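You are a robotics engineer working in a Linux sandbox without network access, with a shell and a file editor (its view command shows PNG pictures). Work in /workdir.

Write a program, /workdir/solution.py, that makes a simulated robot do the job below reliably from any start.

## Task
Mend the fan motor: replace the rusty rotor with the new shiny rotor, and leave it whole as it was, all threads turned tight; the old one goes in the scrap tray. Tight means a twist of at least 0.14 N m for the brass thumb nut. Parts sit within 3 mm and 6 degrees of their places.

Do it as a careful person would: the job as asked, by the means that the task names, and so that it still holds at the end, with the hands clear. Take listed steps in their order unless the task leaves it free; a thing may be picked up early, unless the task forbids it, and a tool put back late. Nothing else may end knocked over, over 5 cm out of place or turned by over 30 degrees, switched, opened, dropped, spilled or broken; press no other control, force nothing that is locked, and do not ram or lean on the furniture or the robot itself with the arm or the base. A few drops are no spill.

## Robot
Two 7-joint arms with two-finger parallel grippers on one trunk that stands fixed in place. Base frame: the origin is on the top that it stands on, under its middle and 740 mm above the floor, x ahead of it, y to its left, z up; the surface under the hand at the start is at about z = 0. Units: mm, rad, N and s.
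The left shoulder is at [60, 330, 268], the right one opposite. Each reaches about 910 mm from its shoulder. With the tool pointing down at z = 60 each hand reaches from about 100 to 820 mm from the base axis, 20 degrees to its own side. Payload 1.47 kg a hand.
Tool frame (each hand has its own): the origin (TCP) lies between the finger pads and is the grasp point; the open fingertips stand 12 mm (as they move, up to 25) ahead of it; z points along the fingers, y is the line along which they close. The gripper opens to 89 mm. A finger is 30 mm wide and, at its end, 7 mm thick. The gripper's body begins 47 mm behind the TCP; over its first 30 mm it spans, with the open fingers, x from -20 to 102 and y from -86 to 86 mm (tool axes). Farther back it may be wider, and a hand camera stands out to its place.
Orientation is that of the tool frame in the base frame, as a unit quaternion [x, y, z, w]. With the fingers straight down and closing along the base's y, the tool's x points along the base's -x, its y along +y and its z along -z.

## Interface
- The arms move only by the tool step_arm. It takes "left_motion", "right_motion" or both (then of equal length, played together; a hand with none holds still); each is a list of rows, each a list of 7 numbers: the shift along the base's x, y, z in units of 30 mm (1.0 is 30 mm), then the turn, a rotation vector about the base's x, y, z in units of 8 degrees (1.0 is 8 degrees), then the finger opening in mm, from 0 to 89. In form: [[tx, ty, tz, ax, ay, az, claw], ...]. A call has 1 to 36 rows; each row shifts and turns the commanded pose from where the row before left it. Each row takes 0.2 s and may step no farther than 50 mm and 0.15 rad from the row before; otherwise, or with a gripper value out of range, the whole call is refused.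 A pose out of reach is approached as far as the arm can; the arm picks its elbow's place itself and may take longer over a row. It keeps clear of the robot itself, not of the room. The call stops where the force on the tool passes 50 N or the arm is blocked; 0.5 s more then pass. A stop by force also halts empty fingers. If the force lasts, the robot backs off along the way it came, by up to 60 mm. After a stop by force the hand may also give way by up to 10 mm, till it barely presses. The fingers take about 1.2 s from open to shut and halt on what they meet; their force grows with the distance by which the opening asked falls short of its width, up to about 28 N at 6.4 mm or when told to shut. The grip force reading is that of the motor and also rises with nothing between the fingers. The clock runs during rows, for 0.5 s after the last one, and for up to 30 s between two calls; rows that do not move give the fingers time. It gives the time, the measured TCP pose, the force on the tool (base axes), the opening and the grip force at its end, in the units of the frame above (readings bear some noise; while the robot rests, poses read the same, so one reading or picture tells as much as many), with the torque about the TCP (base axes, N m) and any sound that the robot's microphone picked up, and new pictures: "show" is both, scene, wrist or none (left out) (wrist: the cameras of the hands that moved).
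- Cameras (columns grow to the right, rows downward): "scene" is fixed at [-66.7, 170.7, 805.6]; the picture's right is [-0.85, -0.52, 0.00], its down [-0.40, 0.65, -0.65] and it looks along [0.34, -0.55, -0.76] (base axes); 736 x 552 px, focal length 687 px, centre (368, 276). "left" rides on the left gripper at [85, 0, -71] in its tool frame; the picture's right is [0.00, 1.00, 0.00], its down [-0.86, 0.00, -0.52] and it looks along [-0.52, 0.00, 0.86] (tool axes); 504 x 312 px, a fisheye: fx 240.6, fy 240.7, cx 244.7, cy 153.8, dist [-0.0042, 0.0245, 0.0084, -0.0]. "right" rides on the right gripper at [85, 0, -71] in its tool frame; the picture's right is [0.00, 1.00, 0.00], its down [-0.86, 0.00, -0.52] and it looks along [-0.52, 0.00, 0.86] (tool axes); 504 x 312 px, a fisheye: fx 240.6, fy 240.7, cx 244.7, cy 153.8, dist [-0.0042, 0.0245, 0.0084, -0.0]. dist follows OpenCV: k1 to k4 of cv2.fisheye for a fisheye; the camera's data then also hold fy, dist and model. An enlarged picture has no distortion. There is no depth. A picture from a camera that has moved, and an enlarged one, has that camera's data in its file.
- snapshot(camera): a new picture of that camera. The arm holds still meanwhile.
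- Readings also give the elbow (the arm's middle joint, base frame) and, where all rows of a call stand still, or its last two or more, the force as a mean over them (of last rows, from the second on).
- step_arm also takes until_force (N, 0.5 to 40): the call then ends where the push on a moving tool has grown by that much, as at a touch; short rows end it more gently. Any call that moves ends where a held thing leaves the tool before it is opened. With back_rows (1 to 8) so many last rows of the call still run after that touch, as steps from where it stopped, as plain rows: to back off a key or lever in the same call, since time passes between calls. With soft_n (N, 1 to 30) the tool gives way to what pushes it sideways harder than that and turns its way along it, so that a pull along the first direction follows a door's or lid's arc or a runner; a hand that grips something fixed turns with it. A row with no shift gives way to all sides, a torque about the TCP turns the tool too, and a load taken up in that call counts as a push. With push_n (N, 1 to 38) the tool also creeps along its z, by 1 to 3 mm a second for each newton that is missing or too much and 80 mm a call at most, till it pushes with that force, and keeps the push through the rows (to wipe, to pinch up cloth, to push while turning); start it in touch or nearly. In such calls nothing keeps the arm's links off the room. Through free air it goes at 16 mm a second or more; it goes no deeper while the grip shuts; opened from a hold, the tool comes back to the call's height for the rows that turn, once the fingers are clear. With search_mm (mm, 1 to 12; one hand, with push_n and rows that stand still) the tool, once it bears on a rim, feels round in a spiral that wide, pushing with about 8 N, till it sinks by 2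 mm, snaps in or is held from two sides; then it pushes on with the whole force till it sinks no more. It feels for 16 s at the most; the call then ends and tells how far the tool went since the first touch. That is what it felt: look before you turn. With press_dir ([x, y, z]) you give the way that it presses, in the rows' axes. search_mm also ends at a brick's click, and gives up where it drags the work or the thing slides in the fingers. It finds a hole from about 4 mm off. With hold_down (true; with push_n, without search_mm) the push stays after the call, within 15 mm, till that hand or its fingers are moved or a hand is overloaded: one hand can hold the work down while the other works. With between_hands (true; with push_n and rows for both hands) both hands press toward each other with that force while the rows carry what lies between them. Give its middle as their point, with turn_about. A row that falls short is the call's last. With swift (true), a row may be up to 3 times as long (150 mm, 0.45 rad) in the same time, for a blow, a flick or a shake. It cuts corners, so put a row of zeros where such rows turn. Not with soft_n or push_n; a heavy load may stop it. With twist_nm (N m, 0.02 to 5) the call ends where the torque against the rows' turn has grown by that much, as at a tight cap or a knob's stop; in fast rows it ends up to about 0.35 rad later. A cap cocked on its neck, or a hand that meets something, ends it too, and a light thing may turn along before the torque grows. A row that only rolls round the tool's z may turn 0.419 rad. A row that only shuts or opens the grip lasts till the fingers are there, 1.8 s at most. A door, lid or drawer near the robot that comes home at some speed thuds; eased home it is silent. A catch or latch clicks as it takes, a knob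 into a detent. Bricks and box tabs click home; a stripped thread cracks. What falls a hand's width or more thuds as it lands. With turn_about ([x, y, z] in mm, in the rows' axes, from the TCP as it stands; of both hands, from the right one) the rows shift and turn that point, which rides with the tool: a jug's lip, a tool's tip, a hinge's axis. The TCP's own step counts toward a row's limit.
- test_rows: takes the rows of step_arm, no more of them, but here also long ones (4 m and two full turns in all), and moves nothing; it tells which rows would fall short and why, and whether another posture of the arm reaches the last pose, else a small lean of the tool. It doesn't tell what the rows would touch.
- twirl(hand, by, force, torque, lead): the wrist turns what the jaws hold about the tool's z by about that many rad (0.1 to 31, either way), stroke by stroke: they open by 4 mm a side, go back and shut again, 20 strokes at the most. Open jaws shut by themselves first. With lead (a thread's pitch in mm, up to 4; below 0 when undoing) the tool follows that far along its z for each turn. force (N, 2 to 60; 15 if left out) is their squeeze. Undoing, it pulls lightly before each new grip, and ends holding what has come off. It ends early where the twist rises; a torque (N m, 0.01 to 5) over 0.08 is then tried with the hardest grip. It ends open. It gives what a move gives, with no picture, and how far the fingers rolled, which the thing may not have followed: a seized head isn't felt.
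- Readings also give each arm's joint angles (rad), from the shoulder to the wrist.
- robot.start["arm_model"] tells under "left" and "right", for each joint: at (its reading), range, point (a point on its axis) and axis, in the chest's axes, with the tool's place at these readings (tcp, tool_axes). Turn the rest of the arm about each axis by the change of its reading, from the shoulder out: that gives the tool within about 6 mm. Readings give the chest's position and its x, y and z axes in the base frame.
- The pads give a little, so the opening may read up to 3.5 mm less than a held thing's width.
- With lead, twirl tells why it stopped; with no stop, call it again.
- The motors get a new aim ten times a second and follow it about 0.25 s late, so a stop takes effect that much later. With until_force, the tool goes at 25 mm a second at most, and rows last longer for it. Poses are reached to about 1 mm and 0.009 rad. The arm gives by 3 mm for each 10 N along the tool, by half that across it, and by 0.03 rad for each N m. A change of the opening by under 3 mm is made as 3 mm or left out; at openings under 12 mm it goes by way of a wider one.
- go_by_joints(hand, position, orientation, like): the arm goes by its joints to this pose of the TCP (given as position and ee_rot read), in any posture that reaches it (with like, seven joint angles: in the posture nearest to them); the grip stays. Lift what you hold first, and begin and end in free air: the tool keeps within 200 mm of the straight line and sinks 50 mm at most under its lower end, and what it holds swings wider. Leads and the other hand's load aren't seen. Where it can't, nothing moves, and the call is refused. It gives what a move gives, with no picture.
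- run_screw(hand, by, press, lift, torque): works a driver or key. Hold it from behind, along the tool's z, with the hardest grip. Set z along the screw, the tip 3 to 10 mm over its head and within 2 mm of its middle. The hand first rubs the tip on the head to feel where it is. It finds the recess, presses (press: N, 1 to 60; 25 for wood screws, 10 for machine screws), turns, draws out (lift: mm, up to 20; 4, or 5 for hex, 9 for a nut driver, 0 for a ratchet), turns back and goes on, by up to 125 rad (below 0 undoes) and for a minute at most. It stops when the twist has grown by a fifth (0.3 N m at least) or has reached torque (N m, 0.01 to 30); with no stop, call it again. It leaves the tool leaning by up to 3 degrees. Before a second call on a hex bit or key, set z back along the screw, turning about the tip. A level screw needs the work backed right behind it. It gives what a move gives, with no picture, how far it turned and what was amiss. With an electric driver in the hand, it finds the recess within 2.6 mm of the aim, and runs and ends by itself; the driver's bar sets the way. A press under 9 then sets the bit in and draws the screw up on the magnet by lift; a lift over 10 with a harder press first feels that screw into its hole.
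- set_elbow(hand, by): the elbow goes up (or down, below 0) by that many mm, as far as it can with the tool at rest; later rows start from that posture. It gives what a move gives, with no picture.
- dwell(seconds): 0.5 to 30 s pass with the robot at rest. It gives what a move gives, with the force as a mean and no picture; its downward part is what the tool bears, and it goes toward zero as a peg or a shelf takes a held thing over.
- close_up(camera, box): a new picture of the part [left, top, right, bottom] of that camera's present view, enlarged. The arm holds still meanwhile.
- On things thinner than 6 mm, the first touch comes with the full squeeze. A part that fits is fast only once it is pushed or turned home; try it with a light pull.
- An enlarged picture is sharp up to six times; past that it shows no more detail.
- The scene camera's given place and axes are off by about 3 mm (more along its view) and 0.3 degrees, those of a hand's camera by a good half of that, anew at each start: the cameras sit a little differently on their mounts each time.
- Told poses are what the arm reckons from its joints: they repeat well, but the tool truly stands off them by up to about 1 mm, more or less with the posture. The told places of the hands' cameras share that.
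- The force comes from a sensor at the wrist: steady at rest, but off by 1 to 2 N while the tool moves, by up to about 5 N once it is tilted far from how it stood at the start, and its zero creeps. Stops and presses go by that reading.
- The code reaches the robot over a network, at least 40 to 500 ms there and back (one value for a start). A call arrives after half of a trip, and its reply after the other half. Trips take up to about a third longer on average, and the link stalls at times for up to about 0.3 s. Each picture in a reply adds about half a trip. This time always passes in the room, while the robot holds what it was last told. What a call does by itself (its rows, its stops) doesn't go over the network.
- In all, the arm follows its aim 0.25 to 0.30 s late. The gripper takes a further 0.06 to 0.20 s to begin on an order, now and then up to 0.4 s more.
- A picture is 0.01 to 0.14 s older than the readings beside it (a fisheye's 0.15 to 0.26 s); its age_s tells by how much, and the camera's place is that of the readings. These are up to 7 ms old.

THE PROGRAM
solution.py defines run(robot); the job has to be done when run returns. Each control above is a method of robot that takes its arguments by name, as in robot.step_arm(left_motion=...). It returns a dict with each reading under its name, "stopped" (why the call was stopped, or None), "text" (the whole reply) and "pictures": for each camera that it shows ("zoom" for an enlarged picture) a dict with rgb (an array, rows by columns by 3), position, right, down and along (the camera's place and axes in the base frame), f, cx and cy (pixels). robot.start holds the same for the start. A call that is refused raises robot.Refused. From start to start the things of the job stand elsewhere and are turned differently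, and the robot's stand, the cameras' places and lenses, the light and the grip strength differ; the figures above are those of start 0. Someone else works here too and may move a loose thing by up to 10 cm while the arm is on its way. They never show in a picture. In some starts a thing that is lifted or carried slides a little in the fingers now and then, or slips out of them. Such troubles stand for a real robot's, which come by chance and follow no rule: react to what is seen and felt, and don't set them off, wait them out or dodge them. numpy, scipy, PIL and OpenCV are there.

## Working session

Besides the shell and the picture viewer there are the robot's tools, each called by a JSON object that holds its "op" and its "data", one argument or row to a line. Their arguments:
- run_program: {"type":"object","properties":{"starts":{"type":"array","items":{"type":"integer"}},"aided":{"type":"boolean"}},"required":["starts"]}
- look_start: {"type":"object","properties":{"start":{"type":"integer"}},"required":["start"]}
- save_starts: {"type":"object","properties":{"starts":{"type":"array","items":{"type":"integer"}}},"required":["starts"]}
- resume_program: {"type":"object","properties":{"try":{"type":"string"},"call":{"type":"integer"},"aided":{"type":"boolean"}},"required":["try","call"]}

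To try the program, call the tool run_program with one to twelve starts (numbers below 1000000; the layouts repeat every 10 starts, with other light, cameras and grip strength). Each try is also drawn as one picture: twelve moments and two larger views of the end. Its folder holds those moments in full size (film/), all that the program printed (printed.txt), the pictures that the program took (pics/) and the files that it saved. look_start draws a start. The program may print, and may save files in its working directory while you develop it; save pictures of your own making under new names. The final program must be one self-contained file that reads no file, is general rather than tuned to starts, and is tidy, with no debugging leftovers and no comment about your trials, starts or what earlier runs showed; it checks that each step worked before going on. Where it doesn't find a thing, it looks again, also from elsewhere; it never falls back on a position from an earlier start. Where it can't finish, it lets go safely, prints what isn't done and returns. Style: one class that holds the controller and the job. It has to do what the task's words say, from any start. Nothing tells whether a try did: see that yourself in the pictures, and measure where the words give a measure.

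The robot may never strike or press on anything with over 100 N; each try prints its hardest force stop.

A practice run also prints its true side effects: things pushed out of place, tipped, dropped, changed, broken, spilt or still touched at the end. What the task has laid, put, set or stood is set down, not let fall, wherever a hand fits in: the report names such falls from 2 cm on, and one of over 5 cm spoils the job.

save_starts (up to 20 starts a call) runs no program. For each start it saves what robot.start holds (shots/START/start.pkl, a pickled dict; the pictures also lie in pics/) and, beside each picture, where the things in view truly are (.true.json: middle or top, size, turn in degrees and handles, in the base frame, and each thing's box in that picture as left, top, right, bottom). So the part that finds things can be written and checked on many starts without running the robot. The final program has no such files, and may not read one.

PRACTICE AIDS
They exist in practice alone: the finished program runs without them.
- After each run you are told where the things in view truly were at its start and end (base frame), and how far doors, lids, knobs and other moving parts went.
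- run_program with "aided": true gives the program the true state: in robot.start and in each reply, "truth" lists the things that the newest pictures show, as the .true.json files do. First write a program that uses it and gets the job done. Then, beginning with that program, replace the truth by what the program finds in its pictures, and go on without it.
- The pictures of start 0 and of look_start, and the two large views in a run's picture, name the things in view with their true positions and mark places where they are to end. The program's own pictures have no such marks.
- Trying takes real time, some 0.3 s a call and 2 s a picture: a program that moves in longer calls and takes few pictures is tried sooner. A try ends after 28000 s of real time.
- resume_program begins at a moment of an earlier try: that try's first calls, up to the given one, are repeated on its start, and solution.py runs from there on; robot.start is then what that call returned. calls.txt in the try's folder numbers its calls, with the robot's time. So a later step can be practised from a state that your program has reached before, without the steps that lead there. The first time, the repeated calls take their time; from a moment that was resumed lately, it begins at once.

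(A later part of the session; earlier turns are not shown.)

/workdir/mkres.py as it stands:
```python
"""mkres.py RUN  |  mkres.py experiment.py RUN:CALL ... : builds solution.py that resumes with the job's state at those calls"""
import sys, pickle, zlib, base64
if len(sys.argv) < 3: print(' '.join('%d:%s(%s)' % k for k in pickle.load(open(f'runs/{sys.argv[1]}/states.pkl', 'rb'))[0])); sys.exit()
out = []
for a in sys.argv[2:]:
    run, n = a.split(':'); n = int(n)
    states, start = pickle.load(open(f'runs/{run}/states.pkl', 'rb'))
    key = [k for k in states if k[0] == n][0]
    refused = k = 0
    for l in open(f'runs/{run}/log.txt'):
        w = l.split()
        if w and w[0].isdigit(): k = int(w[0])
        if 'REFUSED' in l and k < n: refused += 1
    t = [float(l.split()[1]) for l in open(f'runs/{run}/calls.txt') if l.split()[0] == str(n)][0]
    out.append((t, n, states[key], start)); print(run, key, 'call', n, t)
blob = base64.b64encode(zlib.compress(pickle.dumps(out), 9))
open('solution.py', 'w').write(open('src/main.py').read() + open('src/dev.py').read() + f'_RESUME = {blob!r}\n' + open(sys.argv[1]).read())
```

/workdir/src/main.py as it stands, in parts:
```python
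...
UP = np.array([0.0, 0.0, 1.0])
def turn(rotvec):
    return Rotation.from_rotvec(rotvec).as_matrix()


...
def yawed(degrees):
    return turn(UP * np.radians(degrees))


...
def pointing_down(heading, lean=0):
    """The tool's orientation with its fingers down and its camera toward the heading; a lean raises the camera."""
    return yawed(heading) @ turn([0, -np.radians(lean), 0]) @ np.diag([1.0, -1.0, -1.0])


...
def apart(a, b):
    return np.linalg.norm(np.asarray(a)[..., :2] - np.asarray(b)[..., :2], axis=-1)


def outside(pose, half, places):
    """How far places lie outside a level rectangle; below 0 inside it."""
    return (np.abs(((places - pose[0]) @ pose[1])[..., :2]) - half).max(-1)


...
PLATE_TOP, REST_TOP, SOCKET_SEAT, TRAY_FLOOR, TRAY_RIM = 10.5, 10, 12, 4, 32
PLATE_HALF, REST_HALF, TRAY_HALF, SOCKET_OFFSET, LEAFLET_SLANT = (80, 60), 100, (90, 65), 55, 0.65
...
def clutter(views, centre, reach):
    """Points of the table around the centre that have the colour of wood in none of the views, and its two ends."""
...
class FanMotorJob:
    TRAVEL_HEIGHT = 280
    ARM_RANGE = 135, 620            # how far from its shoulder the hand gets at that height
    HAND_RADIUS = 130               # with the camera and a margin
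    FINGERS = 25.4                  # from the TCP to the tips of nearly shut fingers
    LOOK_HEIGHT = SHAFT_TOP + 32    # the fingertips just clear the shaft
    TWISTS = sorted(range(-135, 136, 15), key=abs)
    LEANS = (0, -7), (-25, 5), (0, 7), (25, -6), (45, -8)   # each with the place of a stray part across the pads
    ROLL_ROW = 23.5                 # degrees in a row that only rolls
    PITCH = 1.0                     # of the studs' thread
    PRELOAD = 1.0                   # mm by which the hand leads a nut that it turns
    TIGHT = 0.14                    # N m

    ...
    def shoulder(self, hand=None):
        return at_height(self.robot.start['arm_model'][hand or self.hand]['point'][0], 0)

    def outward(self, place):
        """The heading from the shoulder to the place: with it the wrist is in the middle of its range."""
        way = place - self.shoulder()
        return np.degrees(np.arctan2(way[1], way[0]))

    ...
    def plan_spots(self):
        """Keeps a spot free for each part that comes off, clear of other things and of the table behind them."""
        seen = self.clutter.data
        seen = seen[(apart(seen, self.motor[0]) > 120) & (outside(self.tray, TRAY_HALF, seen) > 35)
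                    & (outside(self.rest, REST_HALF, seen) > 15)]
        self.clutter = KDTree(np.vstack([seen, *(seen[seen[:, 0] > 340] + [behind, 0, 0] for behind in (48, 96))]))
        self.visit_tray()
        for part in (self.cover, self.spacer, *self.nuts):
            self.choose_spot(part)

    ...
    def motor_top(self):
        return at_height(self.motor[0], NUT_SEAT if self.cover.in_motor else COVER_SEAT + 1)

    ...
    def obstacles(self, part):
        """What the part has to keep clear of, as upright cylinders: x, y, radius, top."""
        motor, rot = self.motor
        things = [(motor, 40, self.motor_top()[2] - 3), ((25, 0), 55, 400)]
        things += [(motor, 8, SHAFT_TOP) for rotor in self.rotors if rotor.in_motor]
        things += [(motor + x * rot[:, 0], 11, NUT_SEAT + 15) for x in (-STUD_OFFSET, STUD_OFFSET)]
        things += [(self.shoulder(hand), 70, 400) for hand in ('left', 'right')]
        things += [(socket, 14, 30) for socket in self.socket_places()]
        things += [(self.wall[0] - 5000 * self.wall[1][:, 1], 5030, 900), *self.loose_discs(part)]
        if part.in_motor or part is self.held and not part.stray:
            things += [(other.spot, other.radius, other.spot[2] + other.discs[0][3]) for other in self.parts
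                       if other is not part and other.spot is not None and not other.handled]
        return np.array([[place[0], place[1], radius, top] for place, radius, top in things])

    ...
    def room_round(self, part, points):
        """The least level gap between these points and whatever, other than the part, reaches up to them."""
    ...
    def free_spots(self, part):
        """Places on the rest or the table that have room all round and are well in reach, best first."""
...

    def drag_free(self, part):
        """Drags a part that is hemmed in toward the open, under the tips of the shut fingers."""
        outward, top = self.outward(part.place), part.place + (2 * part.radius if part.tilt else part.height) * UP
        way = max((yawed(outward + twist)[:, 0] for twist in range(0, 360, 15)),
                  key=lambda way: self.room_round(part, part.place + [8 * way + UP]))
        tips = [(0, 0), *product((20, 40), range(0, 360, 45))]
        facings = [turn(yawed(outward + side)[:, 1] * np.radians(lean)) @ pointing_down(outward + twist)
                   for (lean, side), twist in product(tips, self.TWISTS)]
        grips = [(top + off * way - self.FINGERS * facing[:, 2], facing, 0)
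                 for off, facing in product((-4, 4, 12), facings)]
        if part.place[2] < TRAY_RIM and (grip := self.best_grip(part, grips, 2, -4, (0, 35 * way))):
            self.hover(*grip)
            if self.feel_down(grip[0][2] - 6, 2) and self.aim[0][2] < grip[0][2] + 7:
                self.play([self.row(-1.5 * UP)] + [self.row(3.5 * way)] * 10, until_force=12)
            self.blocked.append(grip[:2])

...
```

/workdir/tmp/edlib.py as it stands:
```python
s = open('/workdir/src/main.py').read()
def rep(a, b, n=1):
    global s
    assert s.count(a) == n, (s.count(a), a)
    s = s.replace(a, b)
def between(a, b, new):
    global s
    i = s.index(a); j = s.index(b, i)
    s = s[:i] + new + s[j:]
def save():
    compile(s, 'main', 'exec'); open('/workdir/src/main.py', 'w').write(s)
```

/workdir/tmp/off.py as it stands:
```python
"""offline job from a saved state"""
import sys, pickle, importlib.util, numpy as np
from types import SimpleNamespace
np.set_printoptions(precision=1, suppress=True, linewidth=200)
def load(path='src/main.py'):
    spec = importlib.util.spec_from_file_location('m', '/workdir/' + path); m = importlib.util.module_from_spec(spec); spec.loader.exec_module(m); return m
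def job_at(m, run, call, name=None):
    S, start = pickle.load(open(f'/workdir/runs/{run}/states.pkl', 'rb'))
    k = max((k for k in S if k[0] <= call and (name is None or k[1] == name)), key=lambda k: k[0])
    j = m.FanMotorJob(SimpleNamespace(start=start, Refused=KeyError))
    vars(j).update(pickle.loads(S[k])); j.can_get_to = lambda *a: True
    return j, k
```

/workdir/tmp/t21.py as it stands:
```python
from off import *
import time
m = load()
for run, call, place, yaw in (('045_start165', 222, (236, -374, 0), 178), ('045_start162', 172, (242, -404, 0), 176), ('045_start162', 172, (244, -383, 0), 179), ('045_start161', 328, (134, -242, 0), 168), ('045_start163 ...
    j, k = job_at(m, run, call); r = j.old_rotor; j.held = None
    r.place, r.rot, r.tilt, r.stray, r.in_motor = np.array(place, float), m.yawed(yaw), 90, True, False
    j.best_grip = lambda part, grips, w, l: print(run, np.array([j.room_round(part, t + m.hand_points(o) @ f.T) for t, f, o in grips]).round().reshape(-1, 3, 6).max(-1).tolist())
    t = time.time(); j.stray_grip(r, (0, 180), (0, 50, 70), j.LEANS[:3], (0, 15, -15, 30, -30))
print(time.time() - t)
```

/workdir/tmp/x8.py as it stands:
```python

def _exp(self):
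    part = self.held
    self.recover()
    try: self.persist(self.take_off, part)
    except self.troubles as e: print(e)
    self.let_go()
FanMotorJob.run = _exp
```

```bash
cd /workdir/tmp && cat > e92.py <<'E'
from edlib import *
rep("""        seen = self.clutter.data
        seen = seen[(apart(seen, self.motor[0]) > 120) & (outside(self.tray, TRAY_HALF, seen) > 35)
                    & (outside(self.rest, REST_HALF, seen) > 15)]
""", """        seen, feet = self.clutter.data, [(0, 0, 0), self.shoulder('left'), self.shoulder('right')]
        seen = seen[(apart(seen, self.motor[0]) > 120) & (outside(self.tray, TRAY_HALF, seen) > 35)
                    & (outside(self.rest, REST_HALF, seen) > 15) & (apart(seen[:, None], feet).min(1) > 100)]
""")
rep("""        things = [(motor, 40, self.motor_top()[2] - 3), ((25, 0), 55, 400)]
""", """        things = [(motor, 40, self.motor_top()[2] - 3), *self.TRUNK]
""")
rep("""        things += [(self.shoulder(hand), 70, 400) for hand in ('left', 'right')]
""", """        things += [(self.shoulder(hand), *size) for hand, size in product(('left', 'right'), self.ARM_FOOT)]
""")
rep("""    FINGERS = 25.4 """, """    TRUNK = ((20, 0), 56, 92), ((-10, 0), 25, 900)          # upright cylinders: place, radius, top
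    ARM_FOOT = (65, 10), (50, 400)
    FINGERS = 25.4 """)
between("        outward, top = self.outward(part.place), part.place + (2", "        if part.place[2] < TRAY_RIM and (grip", '''        outward, top = self.outward(part.place), part.place + (2 * part.radius if part.tilt else part.height) * UP
        ways, spots = [yawed(outward + twist)[:, 0] for twist in range(0, 360, 15)], self.free_spots(part)
        way = max(ways, key=lambda way: self.room_round(part, part.place + [8 * way + UP])
                  - apart(spots, part.place + 8 * way).min(initial=1000))
        tips = [np.zeros(3), *(np.radians(lean) * axis for lean, axis in product((20, 40), ways[::3]))]
        facings = [turn(tip) @ pointing_down(outward + twist) for tip, twist in product(tips, self.TWISTS)
                   if twist % 30 == 0]
        grips = [(top + off * way - facing @ self.lowest_tip(facing), facing, 0)
                 for off, facing in product((-4, 4, 12), facings)]
''')
rep("""    def drag_free(self, part):""", '''    def lowest_tip(self, facing):
        """The point of the shut fingers that touches first from above, in the tool's frame."""
        return [*np.clip(-10 * facing[2, :2], -1, 1) * (12, 4), self.FINGERS]

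    def drag_free(self, part):''')
save()
E
python e92.py; awk 'length>120' ../src/main.py; python t21.py; cd ..; python mkres.py tmp/x8.py 051_start173:108 051_start177:242
```

```text
045_start165 [[-7.0, -5.0, -4.0], [-5.0, -7.0, -5.0], [11.0, 6.0, 8.0], [-29.0, -32.0, -30.0], [10.0, 18.0, 19.0]]
045_start162 [[-13.0, 5.0, 7.0], [-14.0, 4.0, 5.0], [-23.0, 11.0, 7.0], [-23.0, -21.0, -7.0], [-48.0, -5.0, 7.0]]
045_start162 [[-20.0, 4.0, 6.0], [-30.0, -6.0, -6.0], [-28.0, 8.0, 6.0], [-33.0, -27.0, -18.0], [-41.0, -13.0, 2.0]]
045_start161 [[-3.0, -18.0, -18.0], [4.0, -1.0, -2.0], [-15.0, -45.0, -44.0], [-5.0, 1.0, 2.0], [-25.0, -45.0, -44.0]]
045_start163 [[-17.0, -28.0, -29.0], [-25.0, -45.0, -46.0], [-14.0, -6.0, -8.0], [-24.0, -43.0, -46.0], [-16.0, -3.0, -9.0]]
045_start164 [[9.0, -15.0, -14.0], [-2.0, -17.0, -17.0], [-17.0, -16.0, -16.0], [-10.0, -25.0, -32.0], [-12.0, -17.0, -16.0]]
0.2390918731689453
051_start173 (108, 'recover', '') call 108 221.3
051_start177 (242, 'recover', '') call 242 477.6
```

{"op": "resume_program", "data": {
  "try": "051_start173",
  "call": 108,
  "aided": true
}}

```text
start 173: the program ran to its end; ended at 368 s after 133 calls; force stops 0; side effects: none; picture: runs/054_start173/film.png
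truly, at the start (base frame, mm): fan motor body middle [185.0, -146.0, 63.0], turned -70.0 degrees; shiny rotor middle [251.0, 100.0, 75.0], turned -87.0 degrees; motor end cover middle [185.0, -146.0, 111.0], turned -70.0 degrees; brass thumb nut middle [168.0, -101.0, 122.0], turned -70.0 degrees; brass thumb nut middle [201.0, -191.0, 122.0], turned -70.0 degrees; rusty rotor middle [185.0, -146.0, 103.0], turned -70.0 degrees; scrap tray top [192.0, -399.0, 4.0], turned -89.0 degrees; fan motor leaflet middle [430.0, -140.0, 133.0], turned -96.0 degrees; scrap tray middle [192.0, -399.0, 16.0], turned -89.0 degrees; motor parts rest middle [192.0, 152.0, 15.0], turned -87.0 degrees
truly, at the end (base frame, mm): fan motor body middle [184.0, -150.0, 63.0], turned -67.0 degrees; shiny rotor middle [251.0, 100.0, 75.0], turned -87.0 degrees; motor end cover middle [184.0, -150.0, 111.0], turned -67.0 degrees; brass thumb nut middle [250.0, 11.0, 8.0], turned 107.0 degrees; brass thumb nut middle [160.0, -220.0, 20.0], turned 28.0 degrees; rusty rotor middle [184.0, -150.0, 103.0], turned -67.0 degrees; scrap tray top [192.0, -399.0, 4.0], turned -89.0 degrees; scrap tray middle [192.0, -399.0, 16.0], turned -89.0 degrees; fan motor leaflet middle [430.0, -140.0, 133.0], turned -96.0 degrees; blue work t-shirt middle [481.0, 287.0, 43.0], its own corners (two of the hem, then the upper outer ends) [[596.0, 214.0, 2.0], [487.0, 289.0, 1.0], [518.0, 417.0, 1.0], [485.0, 175.0, 1.0]], the middle of its top edge [366.0, 325.0, 4.0], 14% lying open
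the second nut cannot be picked up
calls 241 t 367.5 real 304
```

{"op": "resume_program", "data": {
  "try": "051_start177",
  "call": 242,
  "aided": true
}}

```text
start 177: the program ran to its end; ended at 607 s after 70 calls; force stops 0; side effects: none; picture: runs/055_start177/film.png
truly, at the start (base frame, mm): fan motor body middle [205.0, -322.0, 63.0], turned -78.0 degrees; shiny rotor middle [229.0, -110.0, 75.0], turned -87.0 degrees; motor end cover middle [205.0, -322.0, 111.0], turned -78.0 degrees; brass thumb nut middle [194.0, -275.0, 122.0], turned -78.0 degrees; brass thumb nut middle [215.0, -368.0, 122.0], turned -78.0 degrees; rusty rotor middle [205.0, -322.0, 103.0], turned -78.0 degrees; scrap tray top [202.0, -551.0, 4.0], turned -66.0 degrees; blue work t-shirt middle [473.0, 119.0, 43.0], its own corners (two of the hem, then the upper outer ends) [[592.0, 53.0, 2.0], [479.0, 121.0, 1.0], [501.0, 250.0, 1.0], [484.0, 7.0, 1.0]], the middle of its top edge [355.0, 150.0, 4.0], 14% lying open; fan motor leaflet middle [470.0, -298.0, 133.0], turned -73.0 degrees; motor parts rest middle [171.0, -57.0, 15.0], turned -87.0 degrees; scrap tray middle [202.0, -551.0, 16.0], turned -66.0 degrees
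truly, at the end (base frame, mm): fan motor body middle [205.0, -322.0, 63.0], turned -78.0 degrees; shiny rotor middle [229.0, -110.0, 75.0], turned -87.0 degrees; nylon spacer middle [161.0, -29.0, 18.0], turned 106.0 degrees; motor end cover middle [329.0, -470.0, 21.0], turned -109.0 degrees; brass thumb nut middle [299.0, 0.0, 8.0], turned -153.0 degrees; brass thumb nut middle [300.0, 50.0, 8.0], turned 56.0 degrees; rusty rotor middle [205.0, -322.0, 103.0], turned -78.0 degrees; scrap tray top [202.0, -551.0, 4.0], turned -66.0 degrees; motor parts rest middle [171.0, -57.0, 15.0], turned -87.0 degrees; blue work t-shirt middle [473.0, 119.0, 43.0], its own corners (two of the hem, then the upper outer ends) [[592.0, 53.0, 2.0], [479.0, 121.0, 1.0], [501.0, 250.0, 1.0], [484.0, 7.0, 1.0]], the middle of its top edge [355.0, 150.0, 4.0], 14% lying open
calls 312 t 607.1 real 252
```

```bash
cd /workdir && cat mk.sh && wc -l src/main.py && ls
```

```text
#!/bin/bash
cd /workdir
if [ "$1" = final ]; then cp src/main.py solution.py; elif [ "$1" = drop ]; then cat src/main.py src/dev.py src/drop.py > solution.py; else cat src/main.py src/dev.py > solution.py; fi
python -m py_compile solution.py && wc -l solution.py
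1389 src/main.py
__pycache__
data
ev.sh
ins.py
lg.sh
lib0.py
mk.sh
mkres.py
mont.py
ortho.py
pics
runs
shots
solution.py
src
start0
tmp
util.py
zp.py
```

```bash
cd /workdir && sed -n 1,480p src/main.py
```

```text
"""Mends the fan motor: swaps the rusty rotor for the shiny one and closes the motor again.

One hand does the work and finds every part with its own camera, by fitting edge models.
Lengths are in mm, headings in degrees; a part's frame has its origin under its middle.
"""
from contextlib import suppress
from functools import cache, partial
from itertools import product
from types import SimpleNamespace

import cv2
import numpy as np
from scipy.optimize import least_squares
from scipy.spatial import KDTree
from scipy.spatial.transform import Rotation

UP = np.array([0.0, 0.0, 1.0])


def turn(rotvec):
    return Rotation.from_rotvec(rotvec).as_matrix()


def rotvec_of(rot):
    return Rotation.from_matrix(rot).as_rotvec()


def yawed(degrees):
    return turn(UP * np.radians(degrees))


def yaw_of(rot):
    return np.degrees(np.arctan2(rot[1, 0], rot[0, 0]))


def wrap(degrees, period=360):
    return (degrees + period / 2) % period - period / 2


def pointing_down(heading, lean=0):
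    """The tool's orientation with its fingers down and its camera toward the heading; a lean raises the camera."""
    return yawed(heading) @ turn([0, -np.radians(lean), 0]) @ np.diag([1.0, -1.0, -1.0])


def angle_between(a, b):
    return np.degrees(np.linalg.norm(rotvec_of(a @ b.T)))


def lean_of(facing):
    return np.degrees(np.arcsin(facing[2, 0]))


def at_height(place, z):
    return np.array([place[0], place[1], z], float)


def apart(a, b):
    return np.linalg.norm(np.asarray(a)[..., :2] - np.asarray(b)[..., :2], axis=-1)


def outside(pose, half, places):
    """How far places lie outside a level rectangle; below 0 inside it."""
    return (np.abs(((places - pose[0]) @ pose[1])[..., :2]) - half).max(-1)


# ---------------------------------------------------------------------------------------------
# Edge models

def ring(radius, z, colour, wall=0.0, count=32, at=(0, 0)):
    """Edge points of a circle: x, y, z, outward normal, height of the wall below it, contrast."""
    angles = (np.arange(count) + 0.5) * 2 * np.pi / count
    return np.array([[at[0] + radius * c, at[1] + radius * s, z, c, s, wall, *colour]
                     for c, s in zip(np.cos(angles), np.sin(angles))])


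def box(length, width, z, colour, wall=0.0, count=(12, 9), at=(0, 0), yaw=0):
    """Edge points of a rectangle, in the form that ring gives."""
    along, across = ((np.arange(n) + 1) / (n + 1) - 0.5 for n in count)
    sides = [[t * length, sign * width / 2, 0, sign] for sign in (-1, 1) for t in along]
    sides += [[sign * length / 2, t * width, sign, 0] for sign in (-1, 1) for t in across]
    rot = yawed(yaw)[:2, :2]
    return np.array([[*rot @ np.add(side[:2], at), z, *rot @ side[2:], wall, *colour] for side in sides])


def shifted(shape, offset):
    return shape + np.r_[offset, np.zeros(6)]


def outline(part, tilt, yaw, line_of_sight):
    """Edge points of a round part at rest with its top tilted toward the yaw; the origin is under its thickest disc."""
    rot, middle = yawed(yaw) @ turn([0, np.radians(tilt), 0]), np.mean(part.discs[0][2:])

    def circle(radius, z):
        return ring(radius, z - middle, DARK)[:, :3] @ rot.T

    def rim(solids, colour, count):
        mask = np.zeros((1000, 1000), np.uint8)
        for points in solids:
            cast = points[:, :2] - points[:, 2:] * line_of_sight[:2] / line_of_sight[2]
            cv2.fillConvexPoly(mask, cv2.convexHull(np.int32(4 * cast + 500.5)), 1)
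        line = (cv2.findContours(mask, cv2.RETR_EXTERNAL, cv2.CHAIN_APPROX_NONE)[0][0][:, 0] - 500) / 4
        normals = (np.roll(line, -4, 0) - np.roll(line, 4, 0))[:, ::-1] * [-1, 1]
        return [[*line[k], height, *normals[k] / np.linalg.norm(normals[k]), 0, *colour]
                for k in np.arange(count) * len(line) // count]

    body = [np.vstack([circle(radius, foot), circle(radius, top)]) for _, radius, foot, top in part.discs]
    height, end_on = -np.vstack(body)[:, 2].min(), rot[:, 2] @ line_of_sight / np.linalg.norm(line_of_sight)
    shape = rim(body, part.colour, 48)
    if part.bore and abs(end_on) > 0.3:
        shape += rim([circle(part.bore, part.height * (end_on < 0))], DARK, 14)
    return np.array(shape)


# Contrasts: weights on the relative red, green and blue inside an edge against outside it.
DARK, PALE, WOOD = (-0.33, -0.33, -0.33), (-1, 0, 1.3), (1.5, -0.5, -1.5)
BLUE, BRASS, RED = (-1, 0, 1), (0, 1, -1), (1, -1, 0)
WHITE, RUST, STEEL = (-0.8, 0, 2.8), (0, 2, -2.6), (-3, 0, 3)
# Ceilings (weights and an offset) let steel stand out against the blue plate too, and rust against shade in the tray.
CEILINGS = {STEEL: (3, 0, -3, 1), RUST: (0, 2, 0, -9.1)}

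STUD_OFFSET, SHAFT_TOP, ROTOR_CORE = 48, 165, 39
NUT_SEAT, COVER_SEAT, SPACER_SEAT, ROTOR_SEAT = 115, 90, 95, 40
PLATE_TOP, REST_TOP, SOCKET_SEAT, TRAY_FLOOR, TRAY_RIM = 10.5, 10, 12, 4, 32
PLATE_HALF, REST_HALF, TRAY_HALF, SOCKET_OFFSET, LEAFLET_SLANT = (80, 60), 100, (90, 65), 55, 0.65

PLATE = box(159.4, 119.2, PLATE_TOP, BLUE, wall=10)
REST = box(2 * REST_HALF, 2 * REST_HALF, REST_TOP, WOOD, wall=10, count=(9, 9))
SOCKET = ring(4.5, 30, DARK, count=12)
TRAY = box(180, 130, 30, RED, count=(8, 6))
NUT = np.vstack([ring(10.75, 14.5, BRASS, wall=9), ring(2.8, 14.5, DARK, count=10)])
SLOTS = np.vstack([box(13.9, 5.9, 25.2, DARK, count=(3, 1), at=(24, 0), yaw=yaw) for yaw in range(30, 360, 60)])
EARS = np.vstack([ring(radius, 25, colour, count=10, at=(x, 0))
                  for x in (-STUD_OFFSET, STUD_OFFSET) for radius, colour in ((7.5, PALE), (3.4, DARK))])
COVER = np.vstack([SLOTS, EARS, ring(7.3, 42.3, BRASS, count=12)])
SPACER = np.vstack([ring(7.9, 16, PALE, wall=16, count=24), ring(4.7, 16, DARK, count=12)])
ROTOR = ring(21.8, 51.5, PALE, count=40)
RUSTY_ROTOR = ring(21.8, 51.5, RUST, wall=24, count=40)
WALL_SEAM = np.array([[x, 0, 0, 0, 1, 0, *DARK] for x in range(-240, 241, 20)])
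LYING_ROTOR = box(32, 42, 26, BRASS, count=(5, 6))
MOTOR = np.vstack([PLATE, shifted(SLOTS, (0, 0, COVER_SEAT)),
                   *(shifted(NUT, (x, 0, NUT_SEAT)) for x in (-STUD_OFFSET, STUD_OFFSET))])


# ---------------------------------------------------------------------------------------------
# Vision. A view is a picture with its camera; its mount is the measured error of the camera's
# told place and axes.

def make_view(picture, mount):
    return SimpleNamespace(cam=picture, mount=mount, rgb=picture['rgb'].astype(np.float32) + 12,
                           eye=np.array(picture['position'], float),
                           axes=np.array([picture[key] for key in ('right', 'down', 'along')], float))


def project(view, points, mount=None):
    cam, mount = view.cam, view.mount if mount is None else mount
    local = ((points - view.eye) @ view.axes.T - mount[:3]) @ turn(mount[3:])
    if cam.get('model') == 'fisheye':
        off = np.maximum(np.hypot(local[..., 0], local[..., 1]), 1e-6)
        angle = np.arctan2(off, local[..., 2])
        scale = angle * np.polyval([*cam['dist'][::-1], 1], angle ** 2) / off
    else:
        scale = 1 / np.maximum(local[..., 2], 1e-6)
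    return local[..., :2] * (scale * cam['f'])[..., None] + [cam['cx'], cam['cy']]


def colours(view, points):
    """The colours at a two-dimensional array of points, NaN outside the picture."""
    pixels = (project(view, points) - 0.5).astype(np.float32)
    return cv2.remap(view.rgb, pixels, None, cv2.INTER_LINEAR, borderValue=(np.nan,) * 3)


def level_grid(centre, half, step):
    axes = [c + step * np.arange(-h, h + 1) for c, h in zip(centre, half)]
    return np.stack(np.broadcast_arrays(axes[0][:, None], axes[1], centre[2]), -1)


def search(view, shape, centre, reach, step, yaws=(0,), ruled_out=None):
    """Finds the best match of an upright shape at the centre's height: place, turn and score."""
    pad = int(np.hypot(shape[:, 0], shape[:, 1]).max() / step) + 4
    half = (np.broadcast_to(reach, 2) / step).astype(int)
    grid, layers = level_grid(centre, half + pad, step), {}

    def window(array, offset):
        i, j = np.round(offset / step).astype(int) + pad
        return array[i:i + 2 * half[0] + 1, j:j + 2 * half[1] + 1]

    def contrast(point, normal, z, colour):
        key = (z, *colour)
        if key not in layers:
            logs = np.log(colours(view, grid + z * UP))
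            layers[key] = logs @ np.float32(colour)
            if ceiling := CEILINGS.get(key[1:]):
                layers[key] = np.minimum(layers[key], logs @ np.float32(ceiling[:3]) + ceiling[3])
        return window(layers[key], point - 1.3 * step * normal) - window(layers[key], point + 1.3 * step * normal)

    places, scores = window(grid, np.zeros(2)), []
    for yaw in yaws:
        rot, total = yawed(yaw)[:2, :2], 0
        for edge in shape:
            point, normal = rot @ edge[:2], rot @ edge[3:5]
            value = contrast(point, normal, edge[2], edge[6:])
            if edge[5]:
                facing = places[..., :2] @ normal < (view.eye[:2] - point) @ normal
                value = np.where(facing, contrast(point, normal, edge[2] - edge[5], edge[6:]), value)
            total = total + np.nan_to_num(np.clip(value / 0.3, -0.5, 1))
        scores.append(total / len(shape))
    scores = np.array(scores)
    if ruled_out:
        scores[:, ruled_out(places)] = -1
    k, i, j = np.unravel_index(np.argmax(scores), scores.shape)
    return places[i, j].copy(), yawed(yaws[k]), float(scores[k, i, j])


def best_of(matches):
    return max(matches, key=lambda match: match[2])


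def edges(view, shape, place, rot, mount, reach):
    """Seeks each of a shape's edges within reach along its normal.

    Gives the model points that found one, the pixels found, the vectors that turn a pixel error
    into millimetres across the edge, and the share of the model that lies in the picture.
    """
    view = SimpleNamespace(**{**vars(view), 'mount': mount})
    points, normals = shape[:, :3].copy(), np.c_[shape[:, 3:5], np.zeros(len(shape))]
    facing = np.sum(((view.eye - place) @ rot - points) * normals, 1) > 0
    points[:, 2] -= facing * shape[:, 5]
    world, outward = place + points @ rot.T, normals @ rot.T
    sideways, pixel = np.cross(rot[:, 2], outward), project(view, world)
    stretch = np.stack([project(view, world + way) - pixel for way in (outward, sideways)], -1)
    gauge = np.linalg.pinv(stretch)[:, 0]
    step = np.median(np.linalg.norm(gauge, axis=1)) / 2
    shifts = np.arange(-int(reach / step) - 8, int(reach / step) + 9) * step
    line = world[:, None] + shifts[:, None] * outward[:, None]
    profile = sum(colours(view, line + k * step * sideways[:, None]) for k in (-3, 0, 3))
    seen = np.isfinite(profile).all((1, 2))
    profile, shifts, each = np.nan_to_num(profile, nan=1), shifts[5:-5], np.arange(len(shape))
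    inner, outer = (sum(profile[:, k:k + len(shifts)] for k in ks) for ks in (range(5), range(6, 11)))
    value = np.sum(2 * (inner - outer) / (inner + outer) * shape[:, None, 6:], -1)
    peak = (value >= np.roll(value, 1, 1)) & (value > np.roll(value, -1, 1))
    best = np.argmax((peak * np.tanh(value / 0.4) / (1 + (shifts / reach) ** 2))[:, 3:-3], 1) + 3
    good = seen & peak[each, best] & (value[each, best] > 0.1)
    near = best[:, None] + np.arange(-3, 4)
    jump = (inner - outer)[each[:, None], near]
    weight = np.sum(jump * jump[:, 3:4], -1)
    weight = np.maximum(weight - 0.75 * weight.max(1, keepdims=True), 1e-9)
    shift = np.sum(weight * shifts[near], 1) / weight.sum(1)
    return points[good], project(view, world + shift[:, None] * outward)[good], gauge[good], seen.mean()


def fit(views, shape, place, rot, slack, reach, mount_slack=(0,) * 6):
    """Fits a shape's pose to its edges in the views.

    slack is how far the pose may be off, in mm and rad along the shape's own axes; mount_slack is
    the same for the camera. Gives the pose, the mount and the share of the edges that agree.
    """
    spread = np.r_[slack, mount_slack]
    free = spread > 0

    def unpack(values):
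        change = np.zeros(len(spread))
        change[free] = values * spread[free]
        return place + rot @ change[:3], rot @ turn(change[3:6]), views[0].mount + change[6:]

    def errors(values):
        now_place, now_rot, mount = unpack(values)
        return np.concatenate([np.sum((project(view, now_place + points @ now_rot.T, mount) - pixels) * gauge, 1)
                               for view, (points, pixels, gauge, _) in zip(views, found)])

    values = np.zeros(free.sum())
    distance = np.linalg.norm(place + rot @ shape[:, :3].mean(0) - views[0].eye)
    grain = max(0.15, 0.5 * distance / views[0].cam['f'])
    for width in (reach, reach / 2, reach / 4, 0):
        width = max(width, 4 * grain)
        found = [edges(view, shape, *unpack(values), width) for view in views]
        for _ in range(4):
            error = errors(values)
            slope = np.array([errors(values + 1e-3 * unit) - error for unit in np.eye(len(values))]) / 1e-3
            weighted = slope / (1 + (4 * error / width) ** 2) / grain ** 2
            values -= np.linalg.solve(weighted @ slope.T + np.eye(len(values)), weighted @ error + values)
    seen = max(sum(f[3] for f in found), 0.6 * len(views)) * len(shape)
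    return (*unpack(values), np.sum(np.abs(errors(values)) < 3 * grain) / seen)


def clutter(views, centre, reach):
    """Points of the table around the centre that have the colour of wood in none of the views, and its two ends."""
    step, bare = 6, False
    grid = level_grid(at_height(centre, 0), np.array(reach) // step, step)
    for view in views:
        red, green, blue = cv2.GaussianBlur(np.log(colours(view, grid)), (3, 3), 0.6).transpose(2, 0, 1)
        warmth, redness, light = (c - np.nanpercentile(c, 60) for c in (red - blue, red - green, red))
        wood = (warmth > -0.15) & (warmth < 0.8) & (redness < 0.45) & (light > -0.7)
        bare = bare | cv2.erode(wood.astype(np.uint8), np.ones((3, 3), np.uint8))
    bare[:, [0, -1]] = 0
    return grid[bare == 0]


# ---------------------------------------------------------------------------------------------
# The job

def make_part(name, shape, colour, discs, bore, tilts, grip, width, opening, entry):
    """A part's measures and state.

    discs (x, radius, foot, top) make up its body, the thickest first; tilts are those at which it can
    come to rest. grip is the TCP's height over its foot, entry the height over its seat at which it is
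    clear of the motor. spot is the place kept free for it; a stray part may lie in any of its tilts.
    """
    return SimpleNamespace(
        name=name, shape=shape, colour=colour, discs=discs, bore=bore, tilts=tilts,
        grip=grip, width=width, opening=opening, entry=entry,
        radius=max(abs(disc[0]) + disc[1] for disc in discs), height=max(disc[3] for disc in discs),
        place=None, rot=np.eye(3), tilt=0, seat=None, spot=None, in_motor=True, handled=False, stray=False)


@cache
def hand_points(opening):
    """Points on the outside of the hand, in the tool's frame."""
    plates = [(-15, 15, opening / 2 + 10, z) for z in (25, 10, -5)]
    plates += [(-20, 20, opening / 2 + 45, z) for z in (-18, -32, -47, -62)]
    plates += [(0, 102, 35, z) for z in (-47, -65, -85)] + [(-60, 60, 70, z) for z in range(-77, -300, -36)]
    return np.array([[x, y, z] for back, front, side, z in plates
                     for x in np.linspace(back, front, int((front - back) / 12) + 2)
                     for y in np.linspace(-side, side, int(side / 6) + 2)])


class FanMotorJob:
    TRAVEL_HEIGHT = 280
    ARM_RANGE = 135, 620            # how far from its shoulder the hand gets at that height
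    HAND_RADIUS = 130               # with the camera and a margin
    TRUNK = ((20, 0), 56, 92), ((-10, 0), 25, 900)          # upright cylinders: place, radius, top
    ARM_FOOT = (65, 10), (50, 400)
    FINGERS = 25.4                  # from the TCP to the tips of nearly shut fingers
    LOOK_HEIGHT = SHAFT_TOP + 32    # the fingertips just clear the shaft
    TWISTS = sorted(range(-135, 136, 15), key=abs)
    LEANS = (0, -7), (-25, 5), (0, 7), (25, -6), (45, -8)   # each with the place of a stray part across the pads
    ROLL_ROW = 23.5                 # degrees in a row that only rolls
    PITCH = 1.0                     # of the studs' thread
    PRELOAD = 1.0                   # mm by which the hand leads a nut that it turns
    TIGHT = 0.14                    # N m

    def __init__(self, robot):
        self.robot, self.reply = robot, robot.start
        self.troubles = RuntimeError, InterruptedError, robot.Refused
        self.hand = self.aim = self.zero = self.held = self.hold = None
        self.claw, self.steady, self.mount, self.blocked = 89, True, np.zeros(6), []
        self.motor = self.rest = self.tray = self.wall = self.sockets = self.clutter = None
        nut, rotor = [(0, 10.75, 5, 14.5), (0, 6, 0, 5)], [(0, 22, 27, 51), (0, 19, 23, 55), (0, 4, 0, 125)]
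        cover = [(0, 38, 0, 25), (0, 12, 25, 42), (-STUD_OFFSET, 8, 20, 25), (STUD_OFFSET, 8, 20, 25)]
        self.nuts = [make_part(f'{which} nut', NUT, BRASS, nut, 2.8, (0, 48, 90, 180), 28, 21.6, 32, 10)
                     for which in ('first', 'second')]
        self.cover = make_part('cover', COVER, PALE, cover, 0, (), 55, 23.5, 40, 56)
        self.spacer = make_part('spacer', SPACER, WHITE, [(0, 8, 0, 16)], 4.7, (0, 90), 31.4, 15.4, 28, 70)
        self.old_rotor = make_part('rusty rotor', RUSTY_ROTOR, RUST, rotor, 0, (90, 80), 115, 7.8, 26, 56)
        self.new_rotor = make_part('shiny rotor', ROTOR, STEEL, rotor, 0, (90, 80), 115, 7.8, 26, 56)
        self.rotors = [self.new_rotor, self.old_rotor]
        self.parts = [*self.nuts, self.cover, self.spacer, *self.rotors]

    # ---- readings

    def use(self, hand):
        self.hand = hand
        self.aim = self.pose()

    def reading(self, name):
        return np.array(self.reply[f'{self.hand}_{name}'], float)

    def pose(self):
        return self.reading('position'), Rotation.from_quat(self.reading('ee_rot')).as_matrix()

    def shoulder(self, hand=None):
        return at_height(self.robot.start['arm_model'][hand or self.hand]['point'][0], 0)

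    def outward(self, place):
        """The heading from the shoulder to the place: with it the wrist is in the middle of its range."""
        way = place - self.shoulder()
        return np.degrees(np.arctan2(way[1], way[0]))

    def twist(self):
        """How far the hand is rolled from the middle of the wrist's range."""
        return wrap(yaw_of(self.aim[1]) - self.outward(self.aim[0]))

    def tare(self):
        self.zero = np.r_[self.reading('contact_force'), self.reading('ft_torque')]

    def load(self):
        """Force and torque on the hand since it was last tared."""
        return np.r_[self.reading('contact_force'), self.reading('ft_torque')] - self.zero

    def gripping(self, part):
        least, most = (min(part.width, 12), 2 * part.radius + 2.5) if part.stray else (part.width, part.width)
        return least - 2.5 < self.reading('opening') < most + 2.5

    def note(self, reply, aim=None):
        """Takes in the reply to a move; aim is the commanded pose, where it is not the measured one."""
        self.reply, self.steady = reply, False
        self.aim = aim or self.pose()
        if self.held and not self.gripping(self.held):
            raise InterruptedError(f'the {self.held.name} slipped out of the fingers')

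    # ---- motion

    def row(self, shift=(0, 0, 0), rotvec=(0, 0, 0)):
        return [*map(float, np.divide(shift, 30)), *map(float, np.degrees(rotvec) / 8), self.claw]

    def claw_row(self, opening):
        self.claw = opening
        return self.row()

    def roll_rows(self, degrees):
        count = int(abs(degrees) / self.ROLL_ROW) + 1
        return [self.row(rotvec=UP * np.radians(degrees) / count)] * count

    def play(self, rows, **guards):
        """Runs rows on the working hand; tells whether they were stopped."""
        for first in range(0, len(rows), 36):
            batch, (place, rot) = rows[first:first + 36], self.aim
            for row in np.array(batch):
                place, rot = place + 30 * row[:3], turn(np.radians(8 * row[3:6])) @ rot
            reply = self.robot.step_arm(**{f'{self.hand}_motion': batch}, **guards)
            diverted = reply['stopped'] or 'out of reach' in reply['text'] or 'push_n' in guards
            self.note(reply, None if diverted else (place, rot))
            if reply['stopped']:
                return True
        return False

    def move(self, place, rot=None, pace=45, **guards):
        """Goes straight to a pose; tells whether it was stopped. After a touch the commanded pose stays on the line."""
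        rot = self.aim[1] if rot is None else rot
        shift, rotvec = place - self.aim[0], rotvec_of(rot @ self.aim[1].T)
        count = int(max(np.linalg.norm(shift) / pace, np.linalg.norm(rotvec) / 0.14)) + 1
        stopped = self.play([self.row(shift / count, rotvec / count)] * count, **guards)
        if stopped and "on the row's line" in self.reply['stopped']:
            self.aim = place + (self.aim[0] - place) @ shift / (shift @ shift + 1e-9) * shift, rot
        return stopped

    def reach(self, place, rot=None, pace=45):
        """Goes to a pose through free air, and makes sure that it is there."""
        if self.move(place, rot, pace) or np.linalg.norm(self.pose()[0] - place) > 4:
            raise RuntimeError('the hand cannot get to a place')

    def feel_down(self, height, force):
        """Goes down to this height at most; tells whether it touched something."""
        return self.move(at_height(self.aim[0], height), pace=4, until_force=force)

    def rise(self, height):
        if self.aim[0][2] < height - 2:
            self.move(at_height(self.aim[0], height), pace=35)

    def roll_to(self, heading):
        degrees = wrap(heading - self.outward(self.aim[0])) - self.twist()
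        if abs(degrees) > 8:
            self.play(self.roll_rows(degrees))

    def in_reach(self, *poses):
        """Tells whether the arm can go through these poses from where it is."""
        rows, (here, facing) = [], self.aim
        for place, rot in poses:
            rows.append(self.row(place - here, rotvec_of(rot @ facing.T)))
            here, facing = place, rot
        return 'every row is in reach' in self.robot.test_rows(**{f'{self.hand}_motion': rows})['text']

    def can_get_to(self, tcp, facing):
        """Tells whether the arm can swing over a pose, turn to it and come down to it."""
        ends = [(self.outward(place), apart(place, self.shoulder())) for place in (self.aim[0], self.nearest_to(tcp))]
        arc = [(self.shoulder() + yawed(outward) @ [radius, 0, self.TRAVEL_HEIGHT], pointing_down(outward))
               for outward, radius in np.linspace(*ends, 4)]
        turns = [(arc[-1][0], rot) for rot in (pointing_down(yaw_of(facing)), facing)]
        return abs(wrap(yaw_of(facing) - self.outward(tcp))) < 150 and self.in_reach(*arc, *turns, (tcp, facing))

    def posture(self, place, rot):
        """Joint angles for a pose, with the elbow in the upright plane through shoulder and tool."""
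        model, chest = self.robot.start['arm_model'][self.hand], self.robot.start['chest position']

        def miss(angles):
            spin, shift = np.eye(3), np.array(chest, float)
            for axis, point, told, angle in zip(model['axis'], model['point'], model['at'], angles):
                joint = turn(np.multiply(axis, angle - told))
                spin, shift = spin @ joint, shift + spin @ (point - joint @ point)
            return np.r_[(spin @ model['tcp'] + shift - place) / 100,
                         rotvec_of(spin @ np.transpose(model['tool_axes']) @ rot.T), 0.01 * angles[2]]
```

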